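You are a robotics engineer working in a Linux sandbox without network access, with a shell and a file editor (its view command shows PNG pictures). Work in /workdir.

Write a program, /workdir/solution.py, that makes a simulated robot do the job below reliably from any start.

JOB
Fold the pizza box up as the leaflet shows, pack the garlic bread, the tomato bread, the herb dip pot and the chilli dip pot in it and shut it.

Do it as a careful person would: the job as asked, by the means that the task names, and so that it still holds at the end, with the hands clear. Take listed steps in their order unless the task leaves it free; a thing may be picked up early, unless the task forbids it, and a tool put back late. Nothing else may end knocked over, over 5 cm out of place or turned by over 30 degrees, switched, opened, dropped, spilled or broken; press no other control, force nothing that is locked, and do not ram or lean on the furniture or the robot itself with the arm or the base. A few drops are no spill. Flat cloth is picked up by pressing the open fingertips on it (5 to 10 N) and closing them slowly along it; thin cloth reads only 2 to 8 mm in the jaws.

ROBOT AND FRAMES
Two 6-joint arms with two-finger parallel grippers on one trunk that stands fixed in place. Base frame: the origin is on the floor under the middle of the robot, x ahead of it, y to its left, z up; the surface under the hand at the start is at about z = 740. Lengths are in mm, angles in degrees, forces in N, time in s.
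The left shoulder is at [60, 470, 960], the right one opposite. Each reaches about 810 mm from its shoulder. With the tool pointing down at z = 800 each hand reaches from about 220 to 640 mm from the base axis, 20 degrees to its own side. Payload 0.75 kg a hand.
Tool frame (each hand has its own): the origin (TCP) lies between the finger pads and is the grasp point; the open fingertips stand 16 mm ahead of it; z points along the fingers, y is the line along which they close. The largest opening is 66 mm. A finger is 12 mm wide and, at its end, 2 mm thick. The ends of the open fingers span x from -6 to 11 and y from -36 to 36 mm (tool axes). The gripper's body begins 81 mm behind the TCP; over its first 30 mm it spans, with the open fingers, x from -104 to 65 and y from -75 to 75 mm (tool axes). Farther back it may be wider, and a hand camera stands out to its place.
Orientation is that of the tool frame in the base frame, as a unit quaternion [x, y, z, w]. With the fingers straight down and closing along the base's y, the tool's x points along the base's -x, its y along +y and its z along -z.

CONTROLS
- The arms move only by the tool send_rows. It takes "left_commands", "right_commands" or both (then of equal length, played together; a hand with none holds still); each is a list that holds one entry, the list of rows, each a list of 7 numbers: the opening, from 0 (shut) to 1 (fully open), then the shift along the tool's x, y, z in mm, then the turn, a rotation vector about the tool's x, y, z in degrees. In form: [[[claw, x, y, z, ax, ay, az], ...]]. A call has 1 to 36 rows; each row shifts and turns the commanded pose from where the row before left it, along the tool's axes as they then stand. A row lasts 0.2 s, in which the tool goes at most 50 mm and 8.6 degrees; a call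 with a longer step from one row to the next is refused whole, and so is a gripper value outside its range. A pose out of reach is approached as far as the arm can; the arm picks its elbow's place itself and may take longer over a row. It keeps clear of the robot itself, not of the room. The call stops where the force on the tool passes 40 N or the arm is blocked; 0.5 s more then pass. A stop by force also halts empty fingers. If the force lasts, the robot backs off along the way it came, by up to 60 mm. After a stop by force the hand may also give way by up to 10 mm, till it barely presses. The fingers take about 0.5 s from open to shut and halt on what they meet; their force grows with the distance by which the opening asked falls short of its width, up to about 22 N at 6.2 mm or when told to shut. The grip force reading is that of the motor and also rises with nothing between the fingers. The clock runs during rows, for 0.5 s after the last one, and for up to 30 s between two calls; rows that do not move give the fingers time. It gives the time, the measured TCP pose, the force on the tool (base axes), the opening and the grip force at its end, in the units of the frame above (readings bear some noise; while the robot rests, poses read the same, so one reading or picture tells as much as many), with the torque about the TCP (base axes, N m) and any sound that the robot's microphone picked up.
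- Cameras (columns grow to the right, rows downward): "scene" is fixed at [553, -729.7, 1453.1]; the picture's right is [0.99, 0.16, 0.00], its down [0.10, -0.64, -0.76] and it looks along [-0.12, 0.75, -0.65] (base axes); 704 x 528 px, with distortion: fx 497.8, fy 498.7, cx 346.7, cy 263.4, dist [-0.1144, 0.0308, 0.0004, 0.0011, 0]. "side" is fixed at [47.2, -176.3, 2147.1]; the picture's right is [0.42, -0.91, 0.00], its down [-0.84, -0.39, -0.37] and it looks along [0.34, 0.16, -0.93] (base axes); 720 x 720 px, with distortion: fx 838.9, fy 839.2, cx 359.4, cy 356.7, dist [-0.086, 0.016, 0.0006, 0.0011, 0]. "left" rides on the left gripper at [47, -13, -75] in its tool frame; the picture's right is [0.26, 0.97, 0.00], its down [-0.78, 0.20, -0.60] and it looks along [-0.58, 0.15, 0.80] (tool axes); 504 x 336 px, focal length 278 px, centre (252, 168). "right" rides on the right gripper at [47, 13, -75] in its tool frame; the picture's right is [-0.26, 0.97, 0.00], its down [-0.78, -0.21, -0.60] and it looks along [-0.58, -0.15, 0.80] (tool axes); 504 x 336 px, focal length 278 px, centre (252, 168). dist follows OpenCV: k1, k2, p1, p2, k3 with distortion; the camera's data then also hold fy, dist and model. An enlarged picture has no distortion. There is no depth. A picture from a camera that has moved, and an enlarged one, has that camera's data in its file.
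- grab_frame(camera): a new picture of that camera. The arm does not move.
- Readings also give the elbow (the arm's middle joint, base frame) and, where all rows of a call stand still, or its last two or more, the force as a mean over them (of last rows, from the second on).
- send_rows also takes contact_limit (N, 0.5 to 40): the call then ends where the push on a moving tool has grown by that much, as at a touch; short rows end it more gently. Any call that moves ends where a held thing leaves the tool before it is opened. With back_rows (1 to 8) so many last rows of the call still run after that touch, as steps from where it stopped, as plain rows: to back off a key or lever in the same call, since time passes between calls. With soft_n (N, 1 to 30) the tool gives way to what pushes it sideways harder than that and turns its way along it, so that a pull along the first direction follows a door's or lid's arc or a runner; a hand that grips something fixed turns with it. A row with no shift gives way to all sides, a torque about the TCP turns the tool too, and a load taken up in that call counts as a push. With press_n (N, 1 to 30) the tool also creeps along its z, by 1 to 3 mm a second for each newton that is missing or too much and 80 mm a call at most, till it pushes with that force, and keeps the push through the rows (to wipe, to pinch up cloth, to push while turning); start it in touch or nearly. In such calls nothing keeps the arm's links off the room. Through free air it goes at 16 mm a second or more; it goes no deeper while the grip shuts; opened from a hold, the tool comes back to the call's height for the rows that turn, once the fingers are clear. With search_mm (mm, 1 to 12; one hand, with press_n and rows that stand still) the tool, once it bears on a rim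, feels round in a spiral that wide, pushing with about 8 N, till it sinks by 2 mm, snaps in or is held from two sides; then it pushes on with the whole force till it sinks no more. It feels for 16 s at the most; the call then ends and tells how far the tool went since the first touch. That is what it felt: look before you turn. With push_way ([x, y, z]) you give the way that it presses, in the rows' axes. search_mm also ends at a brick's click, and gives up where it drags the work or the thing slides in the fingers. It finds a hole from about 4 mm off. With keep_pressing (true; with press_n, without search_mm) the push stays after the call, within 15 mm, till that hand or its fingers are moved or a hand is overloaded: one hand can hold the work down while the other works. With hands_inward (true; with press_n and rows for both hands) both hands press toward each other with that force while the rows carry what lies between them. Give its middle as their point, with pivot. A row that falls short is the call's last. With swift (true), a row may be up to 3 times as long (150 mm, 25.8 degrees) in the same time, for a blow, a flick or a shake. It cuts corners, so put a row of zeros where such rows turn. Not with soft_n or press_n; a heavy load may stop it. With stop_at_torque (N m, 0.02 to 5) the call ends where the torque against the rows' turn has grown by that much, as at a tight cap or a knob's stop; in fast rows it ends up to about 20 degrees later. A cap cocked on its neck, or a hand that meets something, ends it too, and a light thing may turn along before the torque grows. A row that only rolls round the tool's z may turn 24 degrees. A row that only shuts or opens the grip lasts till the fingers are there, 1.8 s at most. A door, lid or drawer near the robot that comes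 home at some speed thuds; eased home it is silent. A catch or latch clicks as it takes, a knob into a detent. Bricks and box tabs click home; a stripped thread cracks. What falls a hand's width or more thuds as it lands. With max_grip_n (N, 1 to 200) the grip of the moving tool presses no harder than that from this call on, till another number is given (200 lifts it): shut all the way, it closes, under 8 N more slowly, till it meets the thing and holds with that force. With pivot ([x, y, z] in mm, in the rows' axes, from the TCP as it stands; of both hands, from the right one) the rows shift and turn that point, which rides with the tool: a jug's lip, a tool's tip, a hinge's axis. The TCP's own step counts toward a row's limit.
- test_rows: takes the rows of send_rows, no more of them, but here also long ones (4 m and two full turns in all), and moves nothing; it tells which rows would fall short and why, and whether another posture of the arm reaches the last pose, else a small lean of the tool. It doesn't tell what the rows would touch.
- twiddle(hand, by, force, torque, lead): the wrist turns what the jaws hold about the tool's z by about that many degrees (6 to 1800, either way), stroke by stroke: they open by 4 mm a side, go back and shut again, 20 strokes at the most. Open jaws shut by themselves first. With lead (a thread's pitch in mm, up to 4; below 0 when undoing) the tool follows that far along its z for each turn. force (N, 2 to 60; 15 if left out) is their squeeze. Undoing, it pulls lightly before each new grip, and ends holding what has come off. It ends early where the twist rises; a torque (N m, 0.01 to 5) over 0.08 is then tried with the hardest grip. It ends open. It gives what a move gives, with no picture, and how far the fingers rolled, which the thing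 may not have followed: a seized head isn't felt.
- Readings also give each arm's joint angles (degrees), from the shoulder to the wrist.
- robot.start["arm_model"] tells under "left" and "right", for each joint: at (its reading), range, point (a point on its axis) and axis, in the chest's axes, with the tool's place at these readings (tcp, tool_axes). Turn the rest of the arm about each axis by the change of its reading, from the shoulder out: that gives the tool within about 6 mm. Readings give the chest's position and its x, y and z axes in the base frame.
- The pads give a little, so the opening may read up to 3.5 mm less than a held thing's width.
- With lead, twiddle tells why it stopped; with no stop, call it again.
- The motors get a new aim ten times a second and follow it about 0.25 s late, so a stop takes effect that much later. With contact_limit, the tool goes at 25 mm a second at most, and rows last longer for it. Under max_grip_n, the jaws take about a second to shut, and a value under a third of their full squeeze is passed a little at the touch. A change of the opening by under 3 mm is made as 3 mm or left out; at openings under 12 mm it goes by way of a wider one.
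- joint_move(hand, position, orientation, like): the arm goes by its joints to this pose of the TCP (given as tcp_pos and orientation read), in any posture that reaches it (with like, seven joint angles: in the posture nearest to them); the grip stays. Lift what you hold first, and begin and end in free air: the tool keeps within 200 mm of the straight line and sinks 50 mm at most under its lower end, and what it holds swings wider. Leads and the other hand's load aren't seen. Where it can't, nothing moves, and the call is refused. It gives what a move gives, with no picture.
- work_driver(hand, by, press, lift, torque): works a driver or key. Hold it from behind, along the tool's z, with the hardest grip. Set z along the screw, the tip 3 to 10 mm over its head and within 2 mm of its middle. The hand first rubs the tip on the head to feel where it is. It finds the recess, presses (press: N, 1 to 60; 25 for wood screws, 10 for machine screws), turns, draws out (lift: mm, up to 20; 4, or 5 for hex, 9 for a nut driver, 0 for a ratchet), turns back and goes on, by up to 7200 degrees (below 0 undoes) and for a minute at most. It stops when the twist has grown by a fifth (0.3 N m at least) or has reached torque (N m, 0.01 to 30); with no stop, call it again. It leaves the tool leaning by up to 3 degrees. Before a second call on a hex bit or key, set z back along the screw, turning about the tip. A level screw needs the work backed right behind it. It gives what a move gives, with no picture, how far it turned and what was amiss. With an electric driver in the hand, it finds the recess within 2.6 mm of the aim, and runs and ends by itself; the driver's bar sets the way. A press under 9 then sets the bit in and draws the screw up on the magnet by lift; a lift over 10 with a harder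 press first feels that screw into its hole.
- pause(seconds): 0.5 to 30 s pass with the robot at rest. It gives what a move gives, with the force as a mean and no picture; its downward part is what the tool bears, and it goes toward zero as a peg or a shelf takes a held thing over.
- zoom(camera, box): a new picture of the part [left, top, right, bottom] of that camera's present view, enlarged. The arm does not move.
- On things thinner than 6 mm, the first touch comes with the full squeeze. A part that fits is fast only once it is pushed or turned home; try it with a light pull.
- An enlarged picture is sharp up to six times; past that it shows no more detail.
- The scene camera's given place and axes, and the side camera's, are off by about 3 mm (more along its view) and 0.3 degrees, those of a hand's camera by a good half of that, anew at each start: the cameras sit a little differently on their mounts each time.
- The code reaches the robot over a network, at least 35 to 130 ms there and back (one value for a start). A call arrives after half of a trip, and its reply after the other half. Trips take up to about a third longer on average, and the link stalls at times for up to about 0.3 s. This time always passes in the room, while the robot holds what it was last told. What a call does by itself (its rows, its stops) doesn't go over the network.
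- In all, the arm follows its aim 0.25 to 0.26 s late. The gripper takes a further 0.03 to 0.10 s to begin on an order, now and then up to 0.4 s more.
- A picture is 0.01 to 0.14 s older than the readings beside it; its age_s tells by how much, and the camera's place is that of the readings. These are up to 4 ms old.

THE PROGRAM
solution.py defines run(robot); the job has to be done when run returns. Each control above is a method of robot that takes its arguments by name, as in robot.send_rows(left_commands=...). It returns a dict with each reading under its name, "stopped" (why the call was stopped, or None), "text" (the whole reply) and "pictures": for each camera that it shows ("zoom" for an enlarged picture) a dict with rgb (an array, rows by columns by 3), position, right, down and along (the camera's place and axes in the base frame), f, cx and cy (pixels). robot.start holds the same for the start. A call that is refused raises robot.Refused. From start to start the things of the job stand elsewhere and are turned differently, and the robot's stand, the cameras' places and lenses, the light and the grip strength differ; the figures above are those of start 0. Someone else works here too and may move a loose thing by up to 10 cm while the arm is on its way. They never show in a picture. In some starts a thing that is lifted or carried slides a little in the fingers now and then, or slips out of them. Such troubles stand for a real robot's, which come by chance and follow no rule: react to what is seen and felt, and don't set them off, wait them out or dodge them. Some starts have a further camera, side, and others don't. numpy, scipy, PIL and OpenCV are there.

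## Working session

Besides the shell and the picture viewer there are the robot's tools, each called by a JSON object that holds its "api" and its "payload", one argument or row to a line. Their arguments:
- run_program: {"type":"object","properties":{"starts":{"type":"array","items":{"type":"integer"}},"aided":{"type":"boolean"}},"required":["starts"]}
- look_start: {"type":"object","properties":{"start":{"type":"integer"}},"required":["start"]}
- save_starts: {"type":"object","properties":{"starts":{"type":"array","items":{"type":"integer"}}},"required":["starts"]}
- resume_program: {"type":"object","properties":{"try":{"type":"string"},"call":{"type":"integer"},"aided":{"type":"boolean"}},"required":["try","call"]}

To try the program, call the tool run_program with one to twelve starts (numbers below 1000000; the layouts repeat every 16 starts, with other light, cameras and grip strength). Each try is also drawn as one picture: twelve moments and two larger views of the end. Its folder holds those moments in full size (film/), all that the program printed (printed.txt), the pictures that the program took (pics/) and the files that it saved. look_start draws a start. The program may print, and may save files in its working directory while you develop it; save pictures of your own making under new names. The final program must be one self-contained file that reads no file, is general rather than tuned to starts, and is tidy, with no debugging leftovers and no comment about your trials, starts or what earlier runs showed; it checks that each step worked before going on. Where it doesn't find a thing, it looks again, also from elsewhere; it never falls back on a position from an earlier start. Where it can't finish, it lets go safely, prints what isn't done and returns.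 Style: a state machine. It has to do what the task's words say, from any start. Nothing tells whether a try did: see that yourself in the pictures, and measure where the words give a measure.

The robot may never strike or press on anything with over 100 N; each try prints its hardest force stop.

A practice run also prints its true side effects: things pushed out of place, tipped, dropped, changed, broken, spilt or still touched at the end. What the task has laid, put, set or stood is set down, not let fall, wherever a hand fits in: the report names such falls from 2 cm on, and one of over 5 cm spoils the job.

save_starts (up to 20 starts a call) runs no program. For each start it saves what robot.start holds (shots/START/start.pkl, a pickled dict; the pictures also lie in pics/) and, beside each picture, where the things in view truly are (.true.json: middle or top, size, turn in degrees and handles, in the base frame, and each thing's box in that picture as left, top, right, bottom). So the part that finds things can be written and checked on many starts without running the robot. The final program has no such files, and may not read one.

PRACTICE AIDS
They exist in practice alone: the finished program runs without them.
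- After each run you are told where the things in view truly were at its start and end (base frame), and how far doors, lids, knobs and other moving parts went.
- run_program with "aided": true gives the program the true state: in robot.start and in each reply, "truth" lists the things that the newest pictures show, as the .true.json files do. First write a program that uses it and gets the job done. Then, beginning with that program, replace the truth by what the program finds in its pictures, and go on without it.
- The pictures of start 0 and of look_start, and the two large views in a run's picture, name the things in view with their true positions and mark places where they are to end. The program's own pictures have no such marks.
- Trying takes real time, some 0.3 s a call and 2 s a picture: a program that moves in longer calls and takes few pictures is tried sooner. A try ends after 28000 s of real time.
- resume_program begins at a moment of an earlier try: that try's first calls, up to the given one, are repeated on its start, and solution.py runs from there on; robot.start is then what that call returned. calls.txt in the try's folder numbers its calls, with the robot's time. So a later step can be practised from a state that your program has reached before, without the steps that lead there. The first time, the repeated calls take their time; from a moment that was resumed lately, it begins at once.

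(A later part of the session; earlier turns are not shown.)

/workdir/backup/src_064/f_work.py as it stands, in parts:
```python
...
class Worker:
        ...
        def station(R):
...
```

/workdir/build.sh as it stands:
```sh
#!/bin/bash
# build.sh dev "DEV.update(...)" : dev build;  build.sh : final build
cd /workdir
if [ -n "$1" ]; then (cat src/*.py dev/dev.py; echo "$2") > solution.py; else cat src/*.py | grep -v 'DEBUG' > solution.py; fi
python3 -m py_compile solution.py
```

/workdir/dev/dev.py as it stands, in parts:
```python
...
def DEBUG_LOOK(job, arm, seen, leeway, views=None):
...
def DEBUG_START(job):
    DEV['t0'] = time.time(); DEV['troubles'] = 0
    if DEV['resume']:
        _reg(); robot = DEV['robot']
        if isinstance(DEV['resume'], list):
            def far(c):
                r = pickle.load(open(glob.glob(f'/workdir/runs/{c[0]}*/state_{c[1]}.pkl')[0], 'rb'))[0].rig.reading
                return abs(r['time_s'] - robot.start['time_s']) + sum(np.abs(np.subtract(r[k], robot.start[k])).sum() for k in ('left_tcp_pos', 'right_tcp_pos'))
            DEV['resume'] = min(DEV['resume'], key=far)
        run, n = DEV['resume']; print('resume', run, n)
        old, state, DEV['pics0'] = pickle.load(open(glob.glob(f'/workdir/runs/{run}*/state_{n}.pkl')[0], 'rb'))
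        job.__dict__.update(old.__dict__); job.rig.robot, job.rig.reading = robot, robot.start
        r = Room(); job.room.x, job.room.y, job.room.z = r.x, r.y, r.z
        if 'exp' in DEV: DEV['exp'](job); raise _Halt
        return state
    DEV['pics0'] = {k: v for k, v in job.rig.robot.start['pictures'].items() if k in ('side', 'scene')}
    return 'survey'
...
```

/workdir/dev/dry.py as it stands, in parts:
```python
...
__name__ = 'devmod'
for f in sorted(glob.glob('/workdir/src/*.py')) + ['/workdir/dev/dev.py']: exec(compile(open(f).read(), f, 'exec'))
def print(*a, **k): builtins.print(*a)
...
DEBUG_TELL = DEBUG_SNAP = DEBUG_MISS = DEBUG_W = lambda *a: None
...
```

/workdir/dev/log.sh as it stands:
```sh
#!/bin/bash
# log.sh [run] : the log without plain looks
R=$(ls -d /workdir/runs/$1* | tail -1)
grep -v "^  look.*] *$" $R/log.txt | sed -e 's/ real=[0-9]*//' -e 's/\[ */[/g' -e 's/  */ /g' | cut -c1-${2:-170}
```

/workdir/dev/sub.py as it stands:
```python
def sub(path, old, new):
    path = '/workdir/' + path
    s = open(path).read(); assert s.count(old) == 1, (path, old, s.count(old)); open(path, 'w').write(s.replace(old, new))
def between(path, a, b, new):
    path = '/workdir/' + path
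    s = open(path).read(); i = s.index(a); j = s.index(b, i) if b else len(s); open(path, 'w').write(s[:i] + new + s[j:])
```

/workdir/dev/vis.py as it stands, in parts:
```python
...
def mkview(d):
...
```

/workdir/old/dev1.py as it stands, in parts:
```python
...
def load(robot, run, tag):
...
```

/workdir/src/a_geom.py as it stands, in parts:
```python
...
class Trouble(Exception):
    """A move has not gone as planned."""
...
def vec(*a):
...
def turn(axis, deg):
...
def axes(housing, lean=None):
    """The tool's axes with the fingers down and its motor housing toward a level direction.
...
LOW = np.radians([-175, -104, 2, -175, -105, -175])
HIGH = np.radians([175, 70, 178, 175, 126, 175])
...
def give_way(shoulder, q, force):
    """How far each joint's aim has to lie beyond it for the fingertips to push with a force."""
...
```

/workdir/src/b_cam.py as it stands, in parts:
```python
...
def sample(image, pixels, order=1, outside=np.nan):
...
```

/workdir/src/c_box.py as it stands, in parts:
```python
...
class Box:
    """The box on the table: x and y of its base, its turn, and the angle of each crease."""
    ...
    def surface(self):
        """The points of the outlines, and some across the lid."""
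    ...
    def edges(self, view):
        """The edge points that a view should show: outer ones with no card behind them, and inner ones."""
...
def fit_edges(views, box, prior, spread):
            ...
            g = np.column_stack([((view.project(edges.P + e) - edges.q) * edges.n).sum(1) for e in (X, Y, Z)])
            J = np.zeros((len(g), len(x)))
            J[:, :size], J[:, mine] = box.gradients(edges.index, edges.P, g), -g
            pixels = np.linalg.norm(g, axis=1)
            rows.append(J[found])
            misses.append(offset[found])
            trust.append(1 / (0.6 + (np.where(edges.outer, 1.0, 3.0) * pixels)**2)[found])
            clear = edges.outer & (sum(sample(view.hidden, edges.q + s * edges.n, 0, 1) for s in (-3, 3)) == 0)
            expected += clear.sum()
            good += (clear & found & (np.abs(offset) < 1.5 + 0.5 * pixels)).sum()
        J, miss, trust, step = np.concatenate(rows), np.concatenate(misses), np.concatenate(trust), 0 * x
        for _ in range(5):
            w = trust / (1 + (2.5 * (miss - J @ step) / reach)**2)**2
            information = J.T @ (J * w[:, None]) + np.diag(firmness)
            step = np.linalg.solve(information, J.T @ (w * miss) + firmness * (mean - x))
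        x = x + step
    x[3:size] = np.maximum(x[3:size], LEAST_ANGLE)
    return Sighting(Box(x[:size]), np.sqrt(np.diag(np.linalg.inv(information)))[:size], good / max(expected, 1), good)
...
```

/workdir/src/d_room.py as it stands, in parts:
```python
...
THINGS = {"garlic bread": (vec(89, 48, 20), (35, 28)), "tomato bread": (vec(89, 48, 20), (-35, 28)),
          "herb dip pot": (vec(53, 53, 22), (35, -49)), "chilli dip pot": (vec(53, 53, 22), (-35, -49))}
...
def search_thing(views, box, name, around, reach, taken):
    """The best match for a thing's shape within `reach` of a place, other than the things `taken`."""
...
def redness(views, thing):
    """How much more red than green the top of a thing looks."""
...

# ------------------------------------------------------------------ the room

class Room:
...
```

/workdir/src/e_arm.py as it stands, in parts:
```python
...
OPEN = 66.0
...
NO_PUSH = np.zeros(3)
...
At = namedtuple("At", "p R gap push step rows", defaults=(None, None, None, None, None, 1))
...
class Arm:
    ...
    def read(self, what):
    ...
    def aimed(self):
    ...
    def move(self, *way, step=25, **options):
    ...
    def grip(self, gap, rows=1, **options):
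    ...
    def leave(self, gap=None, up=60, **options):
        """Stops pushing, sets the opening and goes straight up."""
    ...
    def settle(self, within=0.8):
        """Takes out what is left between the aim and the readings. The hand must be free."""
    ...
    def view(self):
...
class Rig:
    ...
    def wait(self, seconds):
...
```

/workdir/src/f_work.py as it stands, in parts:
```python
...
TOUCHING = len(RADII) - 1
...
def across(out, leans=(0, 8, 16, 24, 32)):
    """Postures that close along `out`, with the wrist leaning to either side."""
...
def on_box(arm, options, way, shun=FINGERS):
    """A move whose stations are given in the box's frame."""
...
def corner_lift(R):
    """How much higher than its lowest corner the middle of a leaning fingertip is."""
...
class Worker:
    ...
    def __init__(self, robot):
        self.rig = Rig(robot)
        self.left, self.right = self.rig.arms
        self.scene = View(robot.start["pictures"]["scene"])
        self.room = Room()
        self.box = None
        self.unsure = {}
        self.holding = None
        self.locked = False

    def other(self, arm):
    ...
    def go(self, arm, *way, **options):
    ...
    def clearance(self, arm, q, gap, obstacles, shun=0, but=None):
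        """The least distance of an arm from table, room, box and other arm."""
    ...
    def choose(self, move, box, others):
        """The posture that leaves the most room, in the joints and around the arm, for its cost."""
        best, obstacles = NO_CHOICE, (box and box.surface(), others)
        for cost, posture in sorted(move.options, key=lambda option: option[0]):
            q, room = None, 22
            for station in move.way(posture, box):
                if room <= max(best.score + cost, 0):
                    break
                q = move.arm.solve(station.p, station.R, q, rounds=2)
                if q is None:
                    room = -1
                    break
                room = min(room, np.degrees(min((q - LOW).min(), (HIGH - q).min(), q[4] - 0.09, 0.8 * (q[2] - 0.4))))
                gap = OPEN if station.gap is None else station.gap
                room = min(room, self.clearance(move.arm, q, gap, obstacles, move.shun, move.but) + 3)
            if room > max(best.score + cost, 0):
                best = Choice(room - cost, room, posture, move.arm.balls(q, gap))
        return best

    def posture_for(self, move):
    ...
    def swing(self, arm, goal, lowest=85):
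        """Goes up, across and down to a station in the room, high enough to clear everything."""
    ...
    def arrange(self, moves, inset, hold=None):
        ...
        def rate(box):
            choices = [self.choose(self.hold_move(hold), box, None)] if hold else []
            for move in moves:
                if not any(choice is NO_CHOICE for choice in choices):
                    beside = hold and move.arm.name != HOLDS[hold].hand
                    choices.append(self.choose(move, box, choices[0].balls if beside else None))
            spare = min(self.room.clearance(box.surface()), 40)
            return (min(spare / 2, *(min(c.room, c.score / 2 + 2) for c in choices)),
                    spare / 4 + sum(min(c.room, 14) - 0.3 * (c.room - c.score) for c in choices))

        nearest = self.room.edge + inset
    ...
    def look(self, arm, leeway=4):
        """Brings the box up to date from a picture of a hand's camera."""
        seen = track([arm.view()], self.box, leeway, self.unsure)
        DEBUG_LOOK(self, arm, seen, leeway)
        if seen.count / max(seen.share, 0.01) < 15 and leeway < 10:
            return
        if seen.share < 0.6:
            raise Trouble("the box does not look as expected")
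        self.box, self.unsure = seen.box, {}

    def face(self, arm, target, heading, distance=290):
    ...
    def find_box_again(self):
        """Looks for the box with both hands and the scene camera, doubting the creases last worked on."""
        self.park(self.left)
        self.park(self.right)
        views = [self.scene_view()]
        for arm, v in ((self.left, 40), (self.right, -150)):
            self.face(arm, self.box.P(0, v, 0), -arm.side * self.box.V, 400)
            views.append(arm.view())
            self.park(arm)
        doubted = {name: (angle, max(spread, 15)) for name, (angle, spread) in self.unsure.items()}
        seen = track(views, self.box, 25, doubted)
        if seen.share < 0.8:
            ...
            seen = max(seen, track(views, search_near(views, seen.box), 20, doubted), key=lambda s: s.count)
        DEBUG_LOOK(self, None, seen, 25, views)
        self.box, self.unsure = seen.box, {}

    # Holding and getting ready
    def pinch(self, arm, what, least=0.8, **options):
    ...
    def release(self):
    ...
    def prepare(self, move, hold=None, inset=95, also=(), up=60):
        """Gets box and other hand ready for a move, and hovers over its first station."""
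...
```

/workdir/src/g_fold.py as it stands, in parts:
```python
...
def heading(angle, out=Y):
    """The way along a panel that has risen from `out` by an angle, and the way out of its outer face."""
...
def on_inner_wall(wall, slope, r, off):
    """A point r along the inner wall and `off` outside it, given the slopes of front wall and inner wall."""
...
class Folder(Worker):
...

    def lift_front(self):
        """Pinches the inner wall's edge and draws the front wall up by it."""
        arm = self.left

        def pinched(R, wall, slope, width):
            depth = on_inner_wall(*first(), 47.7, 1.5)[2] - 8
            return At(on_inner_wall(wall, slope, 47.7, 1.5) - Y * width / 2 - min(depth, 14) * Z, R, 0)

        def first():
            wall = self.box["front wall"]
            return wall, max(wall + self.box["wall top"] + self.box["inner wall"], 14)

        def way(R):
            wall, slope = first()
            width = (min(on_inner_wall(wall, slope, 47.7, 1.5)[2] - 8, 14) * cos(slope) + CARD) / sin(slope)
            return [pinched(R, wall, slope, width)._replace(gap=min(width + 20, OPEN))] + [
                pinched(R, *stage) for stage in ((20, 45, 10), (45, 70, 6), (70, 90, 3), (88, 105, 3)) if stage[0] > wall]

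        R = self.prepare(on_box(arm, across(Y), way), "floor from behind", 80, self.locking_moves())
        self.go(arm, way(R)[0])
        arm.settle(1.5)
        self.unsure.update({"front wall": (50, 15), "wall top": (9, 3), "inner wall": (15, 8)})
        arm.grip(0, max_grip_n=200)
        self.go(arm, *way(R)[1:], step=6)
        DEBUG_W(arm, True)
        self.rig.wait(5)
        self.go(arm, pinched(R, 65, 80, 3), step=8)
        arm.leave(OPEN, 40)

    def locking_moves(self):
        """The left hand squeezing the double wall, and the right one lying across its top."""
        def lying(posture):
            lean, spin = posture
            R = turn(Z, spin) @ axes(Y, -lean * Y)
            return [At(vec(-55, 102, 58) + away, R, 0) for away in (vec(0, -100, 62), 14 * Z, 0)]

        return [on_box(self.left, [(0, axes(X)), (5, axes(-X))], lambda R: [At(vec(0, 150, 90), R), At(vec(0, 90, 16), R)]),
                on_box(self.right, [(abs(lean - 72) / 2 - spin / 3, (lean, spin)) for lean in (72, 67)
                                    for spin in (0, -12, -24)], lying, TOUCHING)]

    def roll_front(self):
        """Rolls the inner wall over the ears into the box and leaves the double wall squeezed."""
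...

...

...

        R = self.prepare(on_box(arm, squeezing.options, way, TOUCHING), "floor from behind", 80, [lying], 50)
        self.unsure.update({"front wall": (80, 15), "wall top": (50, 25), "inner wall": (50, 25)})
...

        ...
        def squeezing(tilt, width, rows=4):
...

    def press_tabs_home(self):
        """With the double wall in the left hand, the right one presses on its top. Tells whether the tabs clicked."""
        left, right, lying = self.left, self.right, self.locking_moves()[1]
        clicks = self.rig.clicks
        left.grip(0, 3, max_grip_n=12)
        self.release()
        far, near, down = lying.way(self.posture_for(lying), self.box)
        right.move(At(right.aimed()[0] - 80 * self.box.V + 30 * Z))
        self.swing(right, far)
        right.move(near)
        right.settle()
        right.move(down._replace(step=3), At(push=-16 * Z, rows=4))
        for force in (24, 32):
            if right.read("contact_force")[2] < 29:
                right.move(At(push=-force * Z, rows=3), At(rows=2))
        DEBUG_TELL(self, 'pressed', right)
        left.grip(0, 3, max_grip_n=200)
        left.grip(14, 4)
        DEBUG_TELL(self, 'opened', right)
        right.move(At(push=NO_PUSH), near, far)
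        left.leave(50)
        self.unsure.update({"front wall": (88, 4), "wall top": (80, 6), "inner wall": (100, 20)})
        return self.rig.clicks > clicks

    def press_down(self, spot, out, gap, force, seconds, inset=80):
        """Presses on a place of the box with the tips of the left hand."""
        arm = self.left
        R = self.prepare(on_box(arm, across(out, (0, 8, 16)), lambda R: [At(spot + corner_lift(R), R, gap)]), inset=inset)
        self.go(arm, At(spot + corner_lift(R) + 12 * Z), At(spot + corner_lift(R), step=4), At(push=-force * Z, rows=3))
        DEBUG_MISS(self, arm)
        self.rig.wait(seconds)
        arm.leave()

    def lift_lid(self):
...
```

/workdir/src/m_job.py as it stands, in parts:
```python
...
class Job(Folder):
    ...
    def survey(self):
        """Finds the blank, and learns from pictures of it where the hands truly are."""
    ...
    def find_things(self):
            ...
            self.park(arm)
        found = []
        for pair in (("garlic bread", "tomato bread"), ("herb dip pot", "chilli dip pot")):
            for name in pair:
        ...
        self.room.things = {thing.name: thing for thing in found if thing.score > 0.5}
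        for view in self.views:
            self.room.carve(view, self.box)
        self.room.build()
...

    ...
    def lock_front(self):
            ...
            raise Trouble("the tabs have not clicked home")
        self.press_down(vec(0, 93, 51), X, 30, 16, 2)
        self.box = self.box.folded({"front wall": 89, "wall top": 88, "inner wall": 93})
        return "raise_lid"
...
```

View /tmp/a.png

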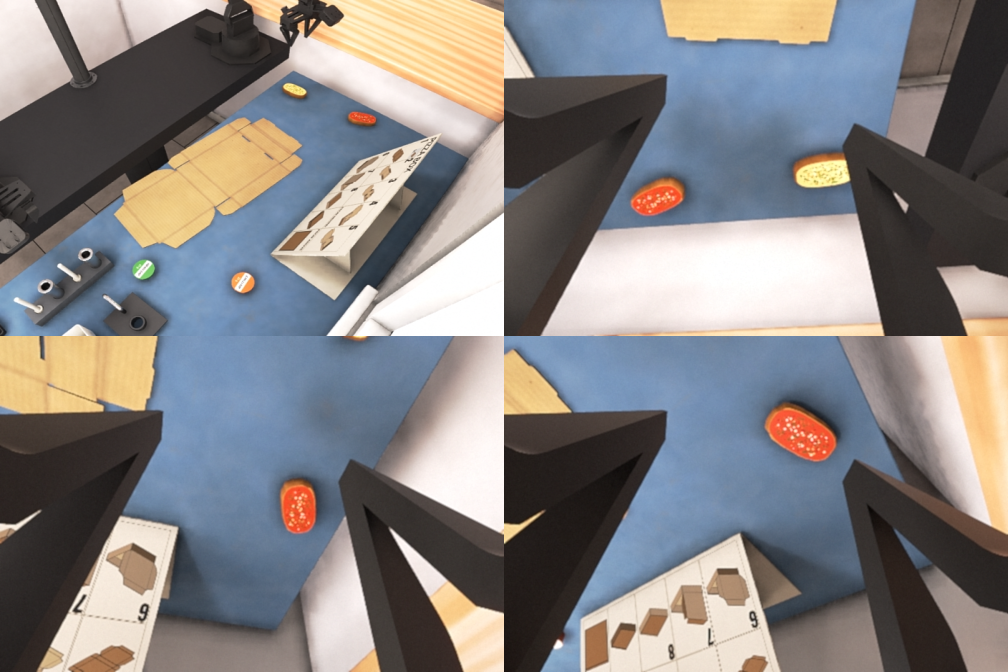

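```bash
cd /workdir; cat > /tmp/e.py <<'E'
exec(open('dev/sub.py').read())
sub('src/c_box.py', """            expected += clear.sum()
""", """            behind = edges.q + 4 * edges.n
            clear &= found | (sample(view.table, behind) > 0.5) | (sample(view.card, behind) > 0.9)
            expected += clear.sum()
""")
between('src/m_job.py', "        found = []\n        for pair in", "        for view in self.views:\n            self.room.carve", """        found = search_things(self.views, self.box)
        self.room.things = {thing.name: thing for thing in found if thing.score > 0.5}
""")
sub('src/d_room.py', """# ------------------------------------------------------------------ the room
""", '''def search_things(views, box):
    """Finds four things on the table. The longer two are the breads, and colour tells the rest."""
    names, spots = list(THINGS), []
    for _ in names:
        spots.append(max((search_thing(views, box, name, vec(500, y), 330, spots) for name in names[::2] for y in (330, -160)),
                         key=lambda thing: thing.score))
    matches = sorted(([search_thing(views, box, name, spot.p, 20, []) for name in names[::2]] for spot in spots),
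                     key=lambda match: match[1].score - match[0].score)
    found = [thing for kind in (0, 1) for thing in sorted((match[kind] for match in matches[2 * kind:2 * kind + 2]),
                                                          key=lambda thing: redness(views, thing))]
    return [thing._replace(name=name) for name, thing in zip(names, found)]


# ------------------------------------------------------------------ the room
''')
sub('src/f_work.py', """                room = min(room, np.degrees(min((q - LOW).min(), (HIGH - q).min(), q[4] - 0.09, 0.8 * (q[2] - 0.4))))
""", """                lead = q if station.push is None else q + give_way(move.arm.shoulder, q, station.push)
                room = min(room, np.degrees(min((lead - LOW).min(), (HIGH - lead).min(), q[4] - 0.09, 0.8 * (q[2] - 0.4))))
""")
between('src/g_fold.py', "    def lift_front(self):", "    def roll_front(self):", '''    def lift_front(self):
        """Gets a finger under the inner wall's edge, pinches it and draws the front wall up by it."""
        arm = self.left

        def scooping(R, wall, slope, beyond, tilt=25, gap=OPEN):
            edge = on_inner_wall(wall, slope, 47.7, 1.5)
            tip = vec(0, edge[1] + beyond, max(edge[2] - 15, 1)) + corner_lift(R)
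            return At(tip - heading(-tilt)[0] * gap / 2, turn(X, -tilt) @ R, gap)

        def pinched(R, wall, slope, width):
            return At(on_inner_wall(wall, slope, 47.7, 1.5) - Y * width / 2 - 14 * Z, R, 0)

        def way(R):
            wall = self.box["front wall"]
            slope = min(wall + self.box["wall top"] + self.box["inner wall"], 90)
            return [scooping(R, wall, slope, 8), scooping(R, wall, slope, -9),
                    scooping(R, max(wall + 4, 12), max(slope + 4, 32), -7, 15, 50)] + [
                pinched(R, *stage) for stage in ((20, 45, 14), (45, 70, 6), (70, 90, 3), (88, 105, 3)) if stage[0] > wall + 4]

        R = self.prepare(on_box(arm, across(Y), way), "floor from behind", 90, self.locking_moves())
        first, *rest = way(R)
        self.go(arm, At(first.p + 5 * Z))
        arm.settle(1.5)
        self.unsure.update({"front wall": (10, 15), "wall top": (9, 3), "inner wall": (10, 8)})
        self.go(arm, first._replace(push=-3 * Z, rows=3), rest[0], rest[1]._replace(push=NO_PUSH), *rest[2:], step=5, max_grip_n=200)
        self.pinch(arm, "the inner wall")
        self.unsure.update({"front wall": (50, 15), "inner wall": (15, 8)})
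        self.rig.wait(5)
        self.go(arm, pinched(R, 65, 80, 3), step=8)
        arm.leave(OPEN, 40)

    def locking_moves(self):
        """The left hand squeezing the double wall, and the right one lying across its top,
        with its camera on one side of the near wall or the other."""
        def lying(posture):
            u, spin, lean = posture
            R, top = turn(Z, spin) @ axes(Y, -lean * Y), vec(u, 102, 58)
            return [At(top + vec(0, -100, 62), R, 0), At(top + 14 * Z, R, 0), At(top, R, 0, -28 * Z)]

        return [on_box(self.left, [(0, axes(X)), (5, axes(-X))], lambda R: [At(vec(0, 150, 90), R), At(vec(0, 90, 16), R)]),
                on_box(self.right, [(abs(lean - 72) / 2, (u, spin, lean)) for lean in (72, 67, 76)
                                    for u, spin in ((-50, 0), (-80, -13))], lying, TOUCHING)]

''')
between('src/g_fold.py', "    def press_tabs_home(self):", "    def press_down(self", '''    def press_tabs_home(self):
        """With the double wall in the left hand, the right one presses on its top. Tells whether the tabs clicked."""
        left, right, lying = self.left, self.right, self.locking_moves()[1]
        clicks = self.rig.clicks
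        self.release()
        far, near, down = lying.way(self.posture_for(lying), self.box)
        right.move(At(right.aimed()[0] - 80 * self.box.V + 30 * Z))
        self.swing(right, far)
        for ahead in (0, 5, -3):
            left.grip(0, 3, max_grip_n=12)
            right.move(At(near.p + ahead * self.box.V))
            right.settle()
            right.move(At(down.p + ahead * self.box.V, step=3), At(push=-16 * Z, rows=4))
            for force in (24, 32):
                if right.read("contact_force")[2] < 29 and self.rig.clicks < clicks + 2:
                    right.move(At(push=-force * Z, rows=3), At(rows=2))
            DEBUG_TELL(self, 'pressed', right)
            left.grip(0, 3, max_grip_n=200)
            left.grip(14, 4)
            DEBUG_TELL(self, 'opened', right)
            if self.rig.clicks == clicks:
                left.grip(0, 3)
            right.move(At(push=NO_PUSH), At(near.p))
            if self.rig.clicks > clicks:
                break
        right.move(far)
        left.leave(50)
        self.unsure.update({"front wall": (88, 4), "wall top": (80, 6), "inner wall": (100, 20)})
        if self.rig.clicks == clicks:
            self.unsure.update({"front wall": (60, 25), "wall top": (45, 15), "inner wall": (70, 20)})
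        return self.rig.clicks > clicks

''')
sub('src/g_fold.py', """        R = self.prepare(on_box(arm, squeezing.options, way, TOUCHING), "floor from behind", 80, [lying], 50)""",
"""        R = self.prepare(on_box(arm, squeezing.options, way, TOUCHING), "floor from behind", 90, [lying], 50)""")
E
python3 /tmp/e.py; cat > /tmp/t2.py <<'E'
import sys; exec(open('/workdir/dev/vis.py').read()); exec(open('/workdir/src/d_room.py').read())
for s in range(1,7):
    vs,st=pickle.load(open(f'/workdir/runs/095_start{s}/survey.pkl','rb')); views=[mkview(v) for v in vs]; box=Box(st); t0=time.time()
    print(s,*[f"{t.name[:4]} {t.x:.0f},{t.y:.0f},{t.yaw:.0f} s{t.score:.2f};" for t in search_things(views,box)], round(time.time()-t0))
E
python3 /tmp/t2.py; for a in "1 329" "2 327" "3 287" "4 308" "6 297"; do set -- $a; echo "-- $1"; EXTRA=/workdir/dev/why.py python3 dev/dry.py 095_start$1 $2 raise_lid 2>&1 | cut -c1-150; done
```

```text
1 garl 296,480,2 s0.66; toma 546,508,23 s0.78; herb 444,-312,0 s0.89; chil 643,-179,0 s0.78; 12
2 garl 465,467,165 s0.79; toma 671,422,168 s0.74; herb 403,-294,0 s0.89; chil 590,-282,0 s0.87; 13
3 garl 353,485,157 s0.81; toma 640,476,-2 s0.77; herb 396,-292,0 s0.94; chil 644,-182,0 s0.77; 13
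4 garl 332,350,12 s0.80; toma 466,380,170 s0.77; herb 520,-310,0 s0.85; chil 644,-253,0 s0.78; 14
5 garl 452,430,2 s0.78; toma 586,394,-4 s0.74; herb 534,-314,0 s0.87; chil 688,-254,0 s0.79; 13
6 garl 424,388,2 s0.76; toma 630,372,12 s0.75; herb 662,-153,0 s0.82; chil 668,-252,0 s0.81; 13
-- 1
resume 095_start1 329
== raise_front @329 t=0 cpu=0 [373.2 198.7   0.8]
== raise_front @347 t=24 cpu=0 [373.2 198.7   0.8]
slide [373.2 198.7   0.8] to [375. 125.   0.]
   pinch the inner wall 8
== raise_front @370 t=68 cpu=1 [375. 125.   0.]
== lock_front @370 t=68 cpu=1 [375. 125.   0.]
   posture right 3 0
     limits <lambda> lock_front low 13 high 8 q5 14 room 13
== raise_lid @418 t=156 cpu=1 [375. 125.   0.]
HALT
-- 2
resume 095_start2 327
== raise_front @327 t=0 cpu=0 [375.6 201.    3.6]
== raise_front @345 t=24 cpu=0 [375.6 201.    3.6]
slide [375.6 201.    3.6] to [375. 140.   0.]
   pinch the inner wall 8
== raise_front @368 t=67 cpu=1 [375. 140.   0.]
== lock_front @368 t=67 cpu=1 [375. 140.   0.]
   posture right 1 0
     limits <lambda> lock_front low 13 high 6 q5 12 room 11
== raise_lid @416 t=156 cpu=2 [375. 140.   0.]
HALT
-- 3
resume 095_start3 287
== raise_front @287 t=0 cpu=0 [373.  193.5   2.3]
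== raise_front @305 t=24 cpu=0 [373.  193.5   2.3]
slide [373.  193.5   2.3] to [375. 140.   0.]
   pinch the inner wall 8
== raise_front @328 t=67 cpu=1 [375. 140.   0.]
== lock_front @328 t=67 cpu=1 [375. 140.   0.]
   posture right 1 0
     limits <lambda> lock_front low 13 high 5 q5 11 room 11
== raise_lid @376 t=156 cpu=2 [375. 140.   0.]
HALT
-- 4
resume 095_start4 308
== raise_front @308 t=0 cpu=0 [376.6  78.4   0.1]
== raise_front @326 t=24 cpu=0 [376.6  78.4   0.1]
   pinch the inner wall 8
== raise_front @341 t=54 cpu=0 [376.6  78.4   0.1]
== lock_front @341 t=54 cpu=0 [376.6  78.4   0.1]
   posture right 10 0
     limits <lambda> lock_front low 14 high 14 room 15
== raise_lid @389 t=142 cpu=0 [376.6  78.4   0.1]
HALT
-- 6
resume 095_start6 297
== raise_front @297 t=0 cpu=0 [432.2 116.   -1.3]
== raise_front @315 t=24 cpu=0 [432.2 116.   -1.3]
slide [432.2 116.   -1.3] to [419.  50.   0.]
   pinch the inner wall 8
== raise_front @338 t=76 cpu=1 [419.  50.   0.]
== lock_front @338 t=76 cpu=1 [419.  50.   0.]
     limits <lambda> lock_front low 13
== raise_lid @386 t=163 cpu=1 [419.  50.   0.]
HALT
```

```bash
cd /workdir; cat > /tmp/e.py <<'E'
exec(open('dev/sub.py').read())
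sub('src/f_work.py', """            spare = min(self.room.clearance(box.surface()), 40)
            return (min(spare / 2, *(min(c.room, c.score / 2 + 2) for c in choices)),
                    spare / 4 + sum(min(c.room, 14) - 0.3 * (c.room - c.score) for c in choices))
""", """            spare = np.clip(self.room.clearance(box.surface()), 0, 40)
            return (min(spare / 2, *(min(c.room, c.score / 2 + 2) for c in choices)),
                    math.sqrt(spare) + sum(math.sqrt(14 * np.clip(c.room, 0, 14)) - 0.3 * (c.room - c.score) for c in choices))
""")
sub('src/f_work.py', """        if seen.share < 0.6:
            raise Trouble("the box does not look as expected")
        self.box, self.unsure = seen.box, {}
""", """        trusted, self.just_found = self.just_found and leeway < 10, False
        if seen.share >= 0.6:
            self.box, self.unsure = seen.box, {}
        elif not trusted:
            raise Trouble("the box does not look as expected")
""")
sub('src/f_work.py', """        DEBUG_LOOK(self, None, seen, 25, views)
        self.box, self.unsure = seen.box, {}
""", """        DEBUG_LOOK(self, None, seen, 25, views)
        self.box, self.unsure, self.just_found = seen.box, {}, seen.share > 0.8
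""")
sub('src/f_work.py', """        self.locked = False
""", """        self.locked = self.just_found = False
""")
sub('dev/dev.py', "job.__dict__.update(old.__dict__);", "job.just_found = False; job.__dict__.update(old.__dict__);")
E
python3 /tmp/e.py; for a in "1 329" "2 327" "3 287" "6 297"; do set -- $a; echo "-- $1"; EXTRA=/workdir/dev/why.py python3 dev/dry.py 095_start$1 $2 raise_lid 2>&1 | grep -E "slide|posture|limits"| cut -c1-150; done;  ./build.sh dev "DEV.update(until='raise_lid', max_trouble=1, resume=('095_start4',324))"
```

```text
-- 1
slide [373.2 198.7   0.8] to [375. 110.   0.]
   posture right 6 0
     limits <lambda> lock_front low 13 high 10 room 13
-- 2
slide [375.6 201.    3.6] to [375. 110.   0.]
   posture right 7 0
     limits <lambda> lock_front low 12 high 11 room 13
-- 3
slide [373.  193.5   2.3] to [375. 110.   0.]
   posture right 6 0
     limits <lambda> lock_front low 12 high 10 room 13
-- 6
slide [432.2 116.   -1.3] to [419.  50.   0.]
     limits <lambda> lock_front low 13
```

```bash
cd /workdir; ls runs/095_start4/state_32*; ./build.sh dev "DEV.update(until='raise_lid', max_trouble=1, resume=[('095_start4',324),('095_start2',365)])"
```

```text
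runs/095_start4/state_324.pkl
```

{"api": "resume_program", "payload": {
  "try": "095_start2",
  "call": 365,
  "aided": true
}}

```text
start 2: the program ran to its end; ended at 874 s after 36 calls; force stops 0; side effects: none; picture: runs/098_start2/film.png
truly, at the start (base frame, mm): pizza box middle [411.0, 154.0, 741.0], turned 159.0 degrees; garlic bread middle [466.0, 466.0, 750.0], turned -105.0 degrees; pizza box inside top [410.0, 153.0, 743.0], turned 159.0 degrees; tomato bread middle [671.0, 419.0, 750.0], turned -102.0 degrees; herb dip pot middle [401.0, -296.0, 751.0], turned -76.0 degrees; chilli dip pot middle [588.0, -284.0, 751.0], turned -108.0 degrees; pizza box wall top middle [463.0, 293.0, 741.0], turned to 0.0 degrees (shut 90.0, open 0.0); pizza box inner wall middle [472.0, 318.0, 741.0], turned to 0.0 degrees (shut 90.0, open 0.0); pizza box front wall middle [453.0, 267.0, 741.0], turned to -0.0 degrees (shut 90.0, open 0.0); pizza box right front ear middle [346.0, 309.0, 741.0], turned to -0.0 degrees (shut 90.0, open 0.0); pizza box lid middle [328.0, -67.0, 741.0], turned to 0.0 degrees (shut 90.0, open 0.0); pizza box left front ear middle [562.0, 228.0, 741.0], turned to -0.0 degrees (shut 90.0, open 0.0); pizza box back wall middle [369.0, 41.0, 741.0], turned to -0.0 degrees (shut 90.0, open 0.0); pizza box left lid wing middle [426.0, -107.0, 741.0], turned to 0.0 degrees (shut 90.0, open 0.0); pizza box right lid wing middle [228.0, -33.0, 741.0], turned to 0.0 degrees (shut 90.0, open 0.0); pizza box left back ear middle [477.0, 1.0, 741.0], turned to 0.0 degrees (shut 90.0, open 0.0)
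truly, at the end (base frame, mm): pizza box middle [383.0, 132.0, 742.0], turned -179.0 degrees; garlic bread middle [466.0, 466.0, 750.0], turned -105.0 degrees; pizza box inside top [383.0, 130.0, 743.0], turned -179.0 degrees; tomato bread middle [671.0, 419.0, 750.0], turned -102.0 degrees; herb dip pot middle [401.0, -296.0, 751.0], turned -76.0 degrees; chilli dip pot middle [588.0, -284.0, 751.0], turned -108.0 degrees; pizza box wall top middle [381.0, 226.0, 790.0], turned to 80.6 degrees (shut 90.0, open 0.0); pizza box inner wall middle [381.0, 222.0, 767.0], turned to 98.5 degrees (shut 90.0, open 0.0); pizza box front wall middle [381.0, 229.0, 766.0], turned to 89.5 degrees (shut 90.0, open 0.0); pizza box right front ear middle [318.0, 224.0, 766.0], turned to 89.6 degrees (shut 90.0, open 0.0); pizza box left side middle [475.0, 134.0, 766.0], turned to 88.9 degrees (shut 90.0, open 0.0); pizza box right side middle [291.0, 130.0, 766.0], turned to 88.9 degrees (shut 90.0, open 0.0); pizza box right back ear middle [320.0, 38.0, 766.0], turned to 91.3 degrees (shut 90.0, open 0.0); pizza box left back ear middle [450.0, 39.0, 766.0], turned to 87.9 degrees (shut 90.0, open 0.0); pump barrel middle [355.0, -492.0, 794.0], turned -90.0 degrees; pump plunger middle [355.0, -438.0, 811.0], turned -90.0 degrees
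truly, parts that move: pizza box wall top turns from 90 (shut) to 0 (open) degrees: 0 at the start, 0 to 80.6 on the way, 80.6 at the end; pizza box inner wall turns from 90 (shut) to 0 (open) degrees: 0 at the start, 0 to 128.6 on the way, 98.5 at the end; pizza box front wall turns from 90 (shut) to 0 (open) degrees: -0 at the start, -0 to 90.5 on the way, 89.5 at the end; pizza box right front ear turns from 90 (shut) to 0 (open) degrees: -0 at the start, -0 to 90.2 on the way, 89.6 at the end; pizza box lid turns from 90 (shut) to 0 (open) degrees: 0 at the start, -0.2 to 0 on the way, -0.2 at the end; pizza box left front ear turns from 90 (shut) to 0 (open) degrees: -0 at the start, -0 to 90.4 on the way, 89.6 at the end; pizza box back wall turns from 90 (shut) to 0 (open) degrees: -0 at the start, -0.1 to 0.3 on the way, -0 at the end; pizza box left lid wing turns from 90 (shut) to 0 (open) degrees: 0 at the start, 0 to 0 on the way, 0 at the end
HALT
```

{"api": "resume_program", "payload": {
  "try": "095_start4",
  "call": 324,
  "aided": true
}}

```text
start 4: the program ran to its end; ended at 824 s after 52 calls; force stops 0; side effects: none; picture: runs/099_start4/film.png
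truly, at the start (base frame, mm): pizza box middle [422.0, 91.0, 741.0], turned 175.0 degrees; garlic bread middle [334.0, 348.0, 750.0], turned -77.0 degrees; pizza box inside top [422.0, 89.0, 743.0], turned 175.0 degrees; tomato bread middle [469.0, 378.0, 750.0], turned -99.0 degrees; herb dip pot middle [525.0, -312.0, 751.0], turned -84.0 degrees; chilli dip pot middle [648.0, -255.0, 751.0], turned -120.0 degrees; pizza box right lid wing middle [296.0, -139.0, 741.0], turned to 0.0 degrees (shut 90.0, open 0.0); pizza box right back ear middle [297.0, -19.0, 741.0], turned to 0.0 degrees (shut 90.0, open 0.0); pizza box lid middle [402.0, -145.0, 741.0], turned to 0.0 degrees (shut 90.0, open 0.0); pizza box back wall middle [412.0, -30.0, 741.0], turned to -0.0 degrees (shut 90.0, open 0.0); pizza box lid flap middle [392.0, -255.0, 741.0], turned to 0.0 degrees (shut 90.0, open 0.0); pizza box left lid wing middle [507.0, -157.0, 741.0], turned to 0.0 degrees (shut 90.0, open 0.0); pizza box right side middle [307.0, 101.0, 741.0], turned to 0.0 degrees (shut 90.0, open 0.0); pizza box left back ear middle [527.0, -39.0, 741.0], turned to 0.0 degrees (shut 90.0, open 0.0); pizza box right front ear middle [317.0, 223.0, 741.0], turned to -0.0 degrees (shut 90.0, open 0.0); pizza box front wall middle [432.0, 211.0, 741.0], turned to -0.0 degrees (shut 90.0, open 0.0)
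truly, at the end (base frame, mm): pizza box middle [378.0, 56.0, 742.0], turned 179.0 degrees; garlic bread middle [334.0, 348.0, 750.0], turned -77.0 degrees; pizza box inside top [378.0, 55.0, 743.0], turned 179.0 degrees; tomato bread middle [469.0, 378.0, 750.0], turned -99.0 degrees; herb dip pot middle [525.0, -312.0, 751.0], turned -84.0 degrees; chilli dip pot middle [648.0, -255.0, 751.0], turned -120.0 degrees; pizza box wall top middle [380.0, 150.0, 790.0], turned to 89.7 degrees (shut 90.0, open 0.0); pizza box inner wall middle [380.0, 146.0, 766.0], turned to 89.4 degrees (shut 90.0, open 0.0); pizza box front wall middle [380.0, 153.0, 766.0], turned to 89.4 degrees (shut 90.0, open 0.0); pizza box right front ear middle [317.0, 151.0, 766.0], turned to 89.6 degrees (shut 90.0, open 0.0); pizza box left front ear middle [442.0, 149.0, 766.0], turned to 89.6 degrees (shut 90.0, open 0.0); pizza box right side middle [287.0, 57.0, 766.0], turned to 89.6 degrees (shut 90.0, open 0.0); pizza box left side middle [470.0, 55.0, 766.0], turned to 89.4 degrees (shut 90.0, open 0.0); pizza box right back ear middle [312.0, -37.0, 766.0], turned to 87.2 degrees (shut 90.0, open 0.0); pizza box left back ear middle [442.0, -39.0, 766.0], turned to 88.1 degrees (shut 90.0, open 0.0); pump barrel middle [405.0, -492.0, 794.0], turned -90.0 degrees
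truly, parts that move: pizza box right lid wing turns from 90 (shut) to 0 (open) degrees: 0 at the start, 0 to 0.3 on the way, 0.3 at the end; pizza box right back ear turns from 90 (shut) to 0 (open) degrees: 0 at the start, -28.2 to 148.5 on the way, 87.2 at the end; pizza box lid turns from 90 (shut) to 0 (open) degrees: 0 at the start, -0.2 to 0 on the way, -0.2 at the end; pizza box back wall turns from 90 (shut) to 0 (open) degrees: -0 at the start, -0.1 to 1.7 on the way, -0 at the end; pizza box lid flap turns from 90 (shut) to 0 (open) degrees: 0 at the start, 0 to 0.2 on the way, 0.2 at the end; pizza box left lid wing turns from 90 (shut) to 0 (open) degrees: 0 at the start, 0 to 0.2 on the way, 0.2 at the end; pizza box right side turns from 90 (shut) to 0 (open) degrees: 0 at the start, 0 to 146.9 on the way, 89.6 at the end; pizza box left back ear turns from 90 (shut) to 0 (open) degrees: 0 at the start, -25.8 to 150.1 on the way, 88.1 at the end
HALT
```

```bash
cd /workdir; dev/log.sh 098 200; dev/log.sh 099 200
```

```text
resume 095_start2 365
== lock_front @365 t=800
371 rolled [381. 135. 1.] nW 88 fW 86 nFE 90 fFE 90 nBE 91 fBE 88 FW 90 WT 21 IW 128 | p[-1.7 88.6 19.6] d[-1.7 3.5 0.2] w31.9 F[-3. 0. 7.]
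374 squeezed [381. 135. 1.] nW 89 fW 88 nFE 90 fFE 90 nBE 91 fBE 88 FW 90 WT 60 IW 120 | p[-1.8 96. 21.3] d[-1.8 2.5 2.3] w8.0 F[-7. 6. 7.]
 posture right 3 0
386 pressed [383. 132. 1.] nW 89 fW 88 nFE 90 fFE 90 nBE 91 fBE 88 FW 90 WT 66 IW 114 | p[-77.7 100.4 58. ] d[2.3 -1.6 0. ] w0.0 F[2. 6. 30.]
 >> 388 heard: click, click
389 opened [383. 132. 1.] nW 89 fW 89 nFE 90 fFE 90 nBE 91 fBE 88 FW 90 WT 81 IW 98 | p[-77.5 99.4 56.6] d[2.5 -2.6 -1.4] w0.0 F[1. 5. 34.]
 look 394 l 0.94/137 [383.3 131.3 1.6] err [-0.7 -0.7 0.6] FW 86/90 WT 78/80 IW 129/98
 miss [1.7 0. 0.8] F [0.3 -1.3 18.2]
== raise_lid @401 t=874
HALT
resume 095_start4 324
== raise_front @324 t=714
 look 329 l 1.00/38 [374.2 62.1 -0.3] err [-1.8 2.1 -0.3] WT 6/14 IW 9/-1
 pinch the inner wall 1.9
 look 340 l 0.93/110 [372. 60.2 -0.2] err [-4. 1.2 -0.2] FW 50 WT 9/17 IW 14/4
== raise_front @340 t=752
== lock_front @340 t=752
 look 342 l 0.96/26 [372.4 61.1 0.1] err [-3.6 2.1 0.1] WT 7/17 IW 12/4
346 rolled [376. 59. 0.] nW 90 fW 90 nFE 90 fFE 90 nBE 87 fBE 88 FW 89 WT 98 IW 58 | p[-3.5 89.7 16.1] d[-3.5 4.6 -3.3] w32.0 F[-2. 0. 5.]
349 squeezed [376. 60. -1.] nW 90 fW 90 nFE 90 fFE 90 nBE 87 fBE 88 FW 90 WT 75 IW 105 | p[-3.8 94. 19.5] d[-3.8 0.5 0.5] w8.3 F[-7. 7. 5.]
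 posture right 10 0
 >> 360 heard: click, click
361 pressed [379. 57. -1.] nW 90 fW 89 nFE 90 fFE 90 nBE 87 fBE 88 FW 90 WT 80 IW 100 | p[-83.3 101.4 54. ] d[-3.3 -0.6 -4. ] w0.0 F[1. 3. 31.]
364 opened [379. 57. -1.] nW 90 fW 89 nFE 90 fFE 90 nBE 87 fBE 88 FW 90 WT 84 IW 95 | p[-83.4 101. 53.7] d[-3.4 -1. -4.3] w0.0 F[0. 1. 33.]
 look 369 l 0.96/133 [375.4 56.3 -0.8] err [-2.6 0.3 0.2] FW 86/89 WT 80/84 IW 105/95
 miss [-0.1 -1.5 -0.3] F [-1.3 0.7 20.2]
== raise_lid @376 t=824
HALT
```

```bash
cd /workdir; cat > /tmp/e.py <<'E'
exec(open('dev/sub.py').read())
sub('src/g_fold.py', """                left.grip(0, 3)
            right.move(At(push=NO_PUSH), At(near.p))
""", """                left.grip(0, 3)
            else:
                self.rig.wait(10)
                DEBUG_TELL(self, 'waited', right)
            right.move(At(push=NO_PUSH), At(near.p))
""")
sub('src/m_job.py', """        self.press_down(vec(0, 93, 51), X, 30, 16, 2)
""", """        DEBUG_TELL(self, 'free')
        self.press_down(vec(0, 90, 51), X, 30, 31, 10)
        DEBUG_TELL(self, 'pressed down')
""")
E
python3 /tmp/e.py; ./build.sh dev "DEV.update(until='raise_lid', max_trouble=1, resume=[('095_start4',324),('095_start2',365)])"
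```

```text
(no output)
```

{"api": "resume_program", "payload": {
  "try": "095_start2",
  "call": 365,
  "aided": true
}}

```text
start 2: the program ran to its end; ended at 910 s after 54 calls; force stops 0; side effects: none; picture: runs/100_start2/film.png
truly, at the start (base frame, mm): pizza box middle [411.0, 154.0, 741.0], turned 159.0 degrees; garlic bread middle [466.0, 466.0, 750.0], turned -105.0 degrees; pizza box inside top [410.0, 153.0, 743.0], turned 159.0 degrees; tomato bread middle [671.0, 419.0, 750.0], turned -102.0 degrees; herb dip pot middle [401.0, -296.0, 751.0], turned -76.0 degrees; chilli dip pot middle [588.0, -284.0, 751.0], turned -108.0 degrees; pizza box wall top middle [463.0, 293.0, 741.0], turned to 0.0 degrees (shut 90.0, open 0.0); pizza box inner wall middle [472.0, 318.0, 741.0], turned to 0.0 degrees (shut 90.0, open 0.0); pizza box front wall middle [453.0, 267.0, 741.0], turned to -0.0 degrees (shut 90.0, open 0.0); pizza box right front ear middle [346.0, 309.0, 741.0], turned to -0.0 degrees (shut 90.0, open 0.0); pizza box lid middle [328.0, -67.0, 741.0], turned to 0.0 degrees (shut 90.0, open 0.0); pizza box left front ear middle [562.0, 228.0, 741.0], turned to -0.0 degrees (shut 90.0, open 0.0); pizza box back wall middle [369.0, 41.0, 741.0], turned to -0.0 degrees (shut 90.0, open 0.0); pizza box left lid wing middle [426.0, -107.0, 741.0], turned to 0.0 degrees (shut 90.0, open 0.0); pizza box right lid wing middle [228.0, -33.0, 741.0], turned to 0.0 degrees (shut 90.0, open 0.0); pizza box left back ear middle [477.0, 1.0, 741.0], turned to 0.0 degrees (shut 90.0, open 0.0)
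truly, at the end (base frame, mm): pizza box middle [383.0, 133.0, 742.0], turned -179.0 degrees; garlic bread middle [466.0, 466.0, 750.0], turned -105.0 degrees; pizza box inside top [383.0, 132.0, 743.0], turned -179.0 degrees; tomato bread middle [671.0, 419.0, 750.0], turned -102.0 degrees; herb dip pot middle [401.0, -296.0, 751.0], turned -76.0 degrees; chilli dip pot middle [588.0, -284.0, 751.0], turned -108.0 degrees; pizza box wall top middle [381.0, 227.0, 790.0], turned to 88.9 degrees (shut 90.0, open 0.0); pizza box inner wall middle [381.0, 223.0, 766.0], turned to 90.2 degrees (shut 90.0, open 0.0); pizza box front wall middle [381.0, 230.0, 766.0], turned to 89.4 degrees (shut 90.0, open 0.0); pizza box right front ear middle [319.0, 226.0, 766.0], turned to 89.6 degrees (shut 90.0, open 0.0); pizza box left side middle [475.0, 135.0, 766.0], turned to 89.2 degrees (shut 90.0, open 0.0); pizza box right side middle [291.0, 132.0, 766.0], turned to 89.2 degrees (shut 90.0, open 0.0); pizza box left back ear middle [450.0, 41.0, 766.0], turned to 87.9 degrees (shut 90.0, open 0.0); pizza box right back ear middle [320.0, 40.0, 766.0], turned to 91.2 degrees (shut 90.0, open 0.0); pump barrel middle [355.0, -492.0, 794.0], turned -90.0 degrees; pump plunger middle [355.0, -438.0, 811.0], turned -90.0 degrees
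truly, parts that move: pizza box wall top turns from 90 (shut) to 0 (open) degrees: 0 at the start, 0 to 90.4 on the way, 88.9 at the end; pizza box inner wall turns from 90 (shut) to 0 (open) degrees: 0 at the start, 0 to 129 on the way, 90.2 at the end; pizza box front wall turns from 90 (shut) to 0 (open) degrees: -0 at the start, -0 to 90.5 on the way, 89.4 at the end; pizza box right front ear turns from 90 (shut) to 0 (open) degrees: -0 at the start, -0 to 90.2 on the way, 89.6 at the end; pizza box lid turns from 90 (shut) to 0 (open) degrees: 0 at the start, -0.2 to 0 on the way, -0.2 at the end; pizza box left front ear turns from 90 (shut) to 0 (open) degrees: -0 at the start, -0 to 90.4 on the way, 89.6 at the end; pizza box back wall turns from 90 (shut) to 0 (open) degrees: -0 at the start, -1 to 0.3 on the way, -1 at the end; pizza box left lid wing turns from 90 (shut) to 0 (open) degrees: 0 at the start, 0 to 0 on the way, 0 at the end
HALT
```

```bash
cd /workdir; dev/log.sh 100 200 | tail -12
```

```text
386 pressed [383. 133. 1.] nW 89 fW 88 nFE 90 fFE 90 nBE 91 fBE 88 FW 90 WT 61 IW 119 | p[-78.9 101.1 58.7] d[1.1 -0.9 0.7] w0.0 F[3. 9. 33.]
389 opened [383. 133. 1.] nW 89 fW 88 nFE 90 fFE 90 nBE 91 fBE 88 FW 90 WT 69 IW 106 | p[-78.8 100.5 58. ] d[1.2 -1.5 -0. ] w0.0 F[1. 6. 33.]
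400 pressed [384. 132. 1.] nW 89 fW 89 nFE 90 fFE 90 nBE 91 fBE 88 FW 90 WT 77 IW 103 | p[-82.1 105.4 56.4] d[-2.1 -1.6 -1.6] w0.0 F[1. 6. 34.]
 >> 402 heard: click, click
403 opened [384. 132. 1.] nW 89 fW 89 nFE 90 fFE 90 nBE 91 fBE 88 FW 90 WT 82 IW 97 | p[-82.1 105. 55.8] d[-2.1 -2. -2.2] w0.0 F[-0. 3. 34.]
405 waited [384. 132. 1.] nW 89 fW 89 nFE 90 fFE 90 nBE 91 fBE 88 FW 90 WT 83 IW 97 | p[-82.1 104.7 55.8] d[-2.1 -2.3 -2.2] w0.0 F[0. 4. 34.]
 look 410 l 0.92/131 [384.2 132. 1.5] err [0.2 -0. 0.5] FW 87/90 WT 81/82 IW 129/97
411 free [384. 132. 1.] nW 89 fW 89 nFE 90 fFE 90 nBE 91 fBE 88 FW 90 WT 82 IW 97
 miss [2.5 0.5 0.9] F [6.1 -3.8 25. ]
419 pressed down [383. 133. 1.] nW 89 fW 89 nFE 90 fFE 90 nBE 91 fBE 88 FW 89 WT 89 IW 90
== raise_lid @419 t=910
HALT
```

```bash
cd /workdir; ls runs/096_start2 | head -20; tail -3 runs/096_start2/calls.txt; cat runs/096_start2/printed.txt | head; grep -n "STOP" runs/095_start2/log.txt | cut -c1-200; grep -v -E "send_rows$|grab_frame$|zoom$|pause$" runs/095_start2/calls.txt | head; grep -v -E "send_rows$|grab_frame$|zoom$|pause$" runs/096_start2/calls.txt | head
```

```text
calls.txt
film
film.png
log.txt
look_0367.pkl
pics
printed.txt
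solution.py
388 838.1 s zoom
389 839.9 s send_rows
390 840.0 s zoom
HALT
14:  STOP 86 send_rows stopped in row 1 (left hand): the force on the tool passed its limit at 40 N 
122:  STOP 447 send_rows stopped in row 26 (left hand): the held thing left the tool; the commanded pose is now the measured one
1 0.9 s joint_move
2 1.7 s joint_move
87 172.7 s joint_move
88 173.5 s joint_move
448 982.0 s joint_move
449 982.8 s joint_move
1 0.9 s joint_move
2 1.7 s joint_move
87 172.7 s joint_move
88 173.5 s joint_move
```

```bash
cd /workdir; cat > /tmp/e.py <<'E'
exec(open('dev/sub.py').read())
between('src/g_fold.py', "    def press_tabs_home(self):", "    def press_down(self", '''    def press_tabs_home(self):
        """The right hand presses on the double wall's top while the left one drags the inner wall down.
        Tells whether the tabs clicked."""
        left, right, lying = self.left, self.right, self.locking_moves()[1]
        clicks, gripped = self.rig.clicks, left.aimed()[0]
        self.release()
        far, near, down = lying.way(self.posture_for(lying), self.box)
        right.move(At(right.aimed()[0] - 80 * self.box.V + 30 * Z))
        self.swing(right, far)
        for ahead in (0, 5, -3):
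            right.move(At(near.p + ahead * self.box.V))
            right.settle()
            right.move(At(down.p + ahead * self.box.V, step=3), At(push=-16 * Z, rows=4))
            for force in (24, 31):
                if right.read("contact_force")[2] < 28:
                    right.move(At(push=-force * Z, rows=3), At(rows=2))
            DEBUG_TELL(self, 'pressed', right)
            left.move(At(gripped - 7 * Z, push=-26 * Z, rows=5), At(rows=2))
            DEBUG_TELL(self, 'dragged', left)
            left.move(At(push=NO_PUSH), At(gripped, gap=14, rows=3), At(rows=2))
            DEBUG_TELL(self, 'opened', right)
            if self.rig.clicks == clicks:
                left.grip(0, 3)
            right.move(At(push=NO_PUSH), At(near.p))
            if self.rig.clicks > clicks:
                break
        right.move(far)
        left.leave(50)
        self.unsure.update({"front wall": (88, 4), "wall top": (80, 6), "inner wall": (100, 20)})
        if self.rig.clicks == clicks:
            self.unsure.update({"front wall": (60, 25), "wall top": (45, 15), "inner wall": (70, 20)})
        return self.rig.clicks > clicks

''')
sub('src/m_job.py', """        DEBUG_TELL(self, 'free')
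        self.press_down(vec(0, 90, 51), X, 30, 31, 10)
""", """        self.press_down(vec(0, 90, 51), X, 30, 30, 8)
""")
E
python3 /tmp/e.py; ./build.sh dev "DEV.update(until='raise_lid', max_trouble=1, resume=[('095_start4',324),('095_start2',365)])"
```

```text
(no output)
```

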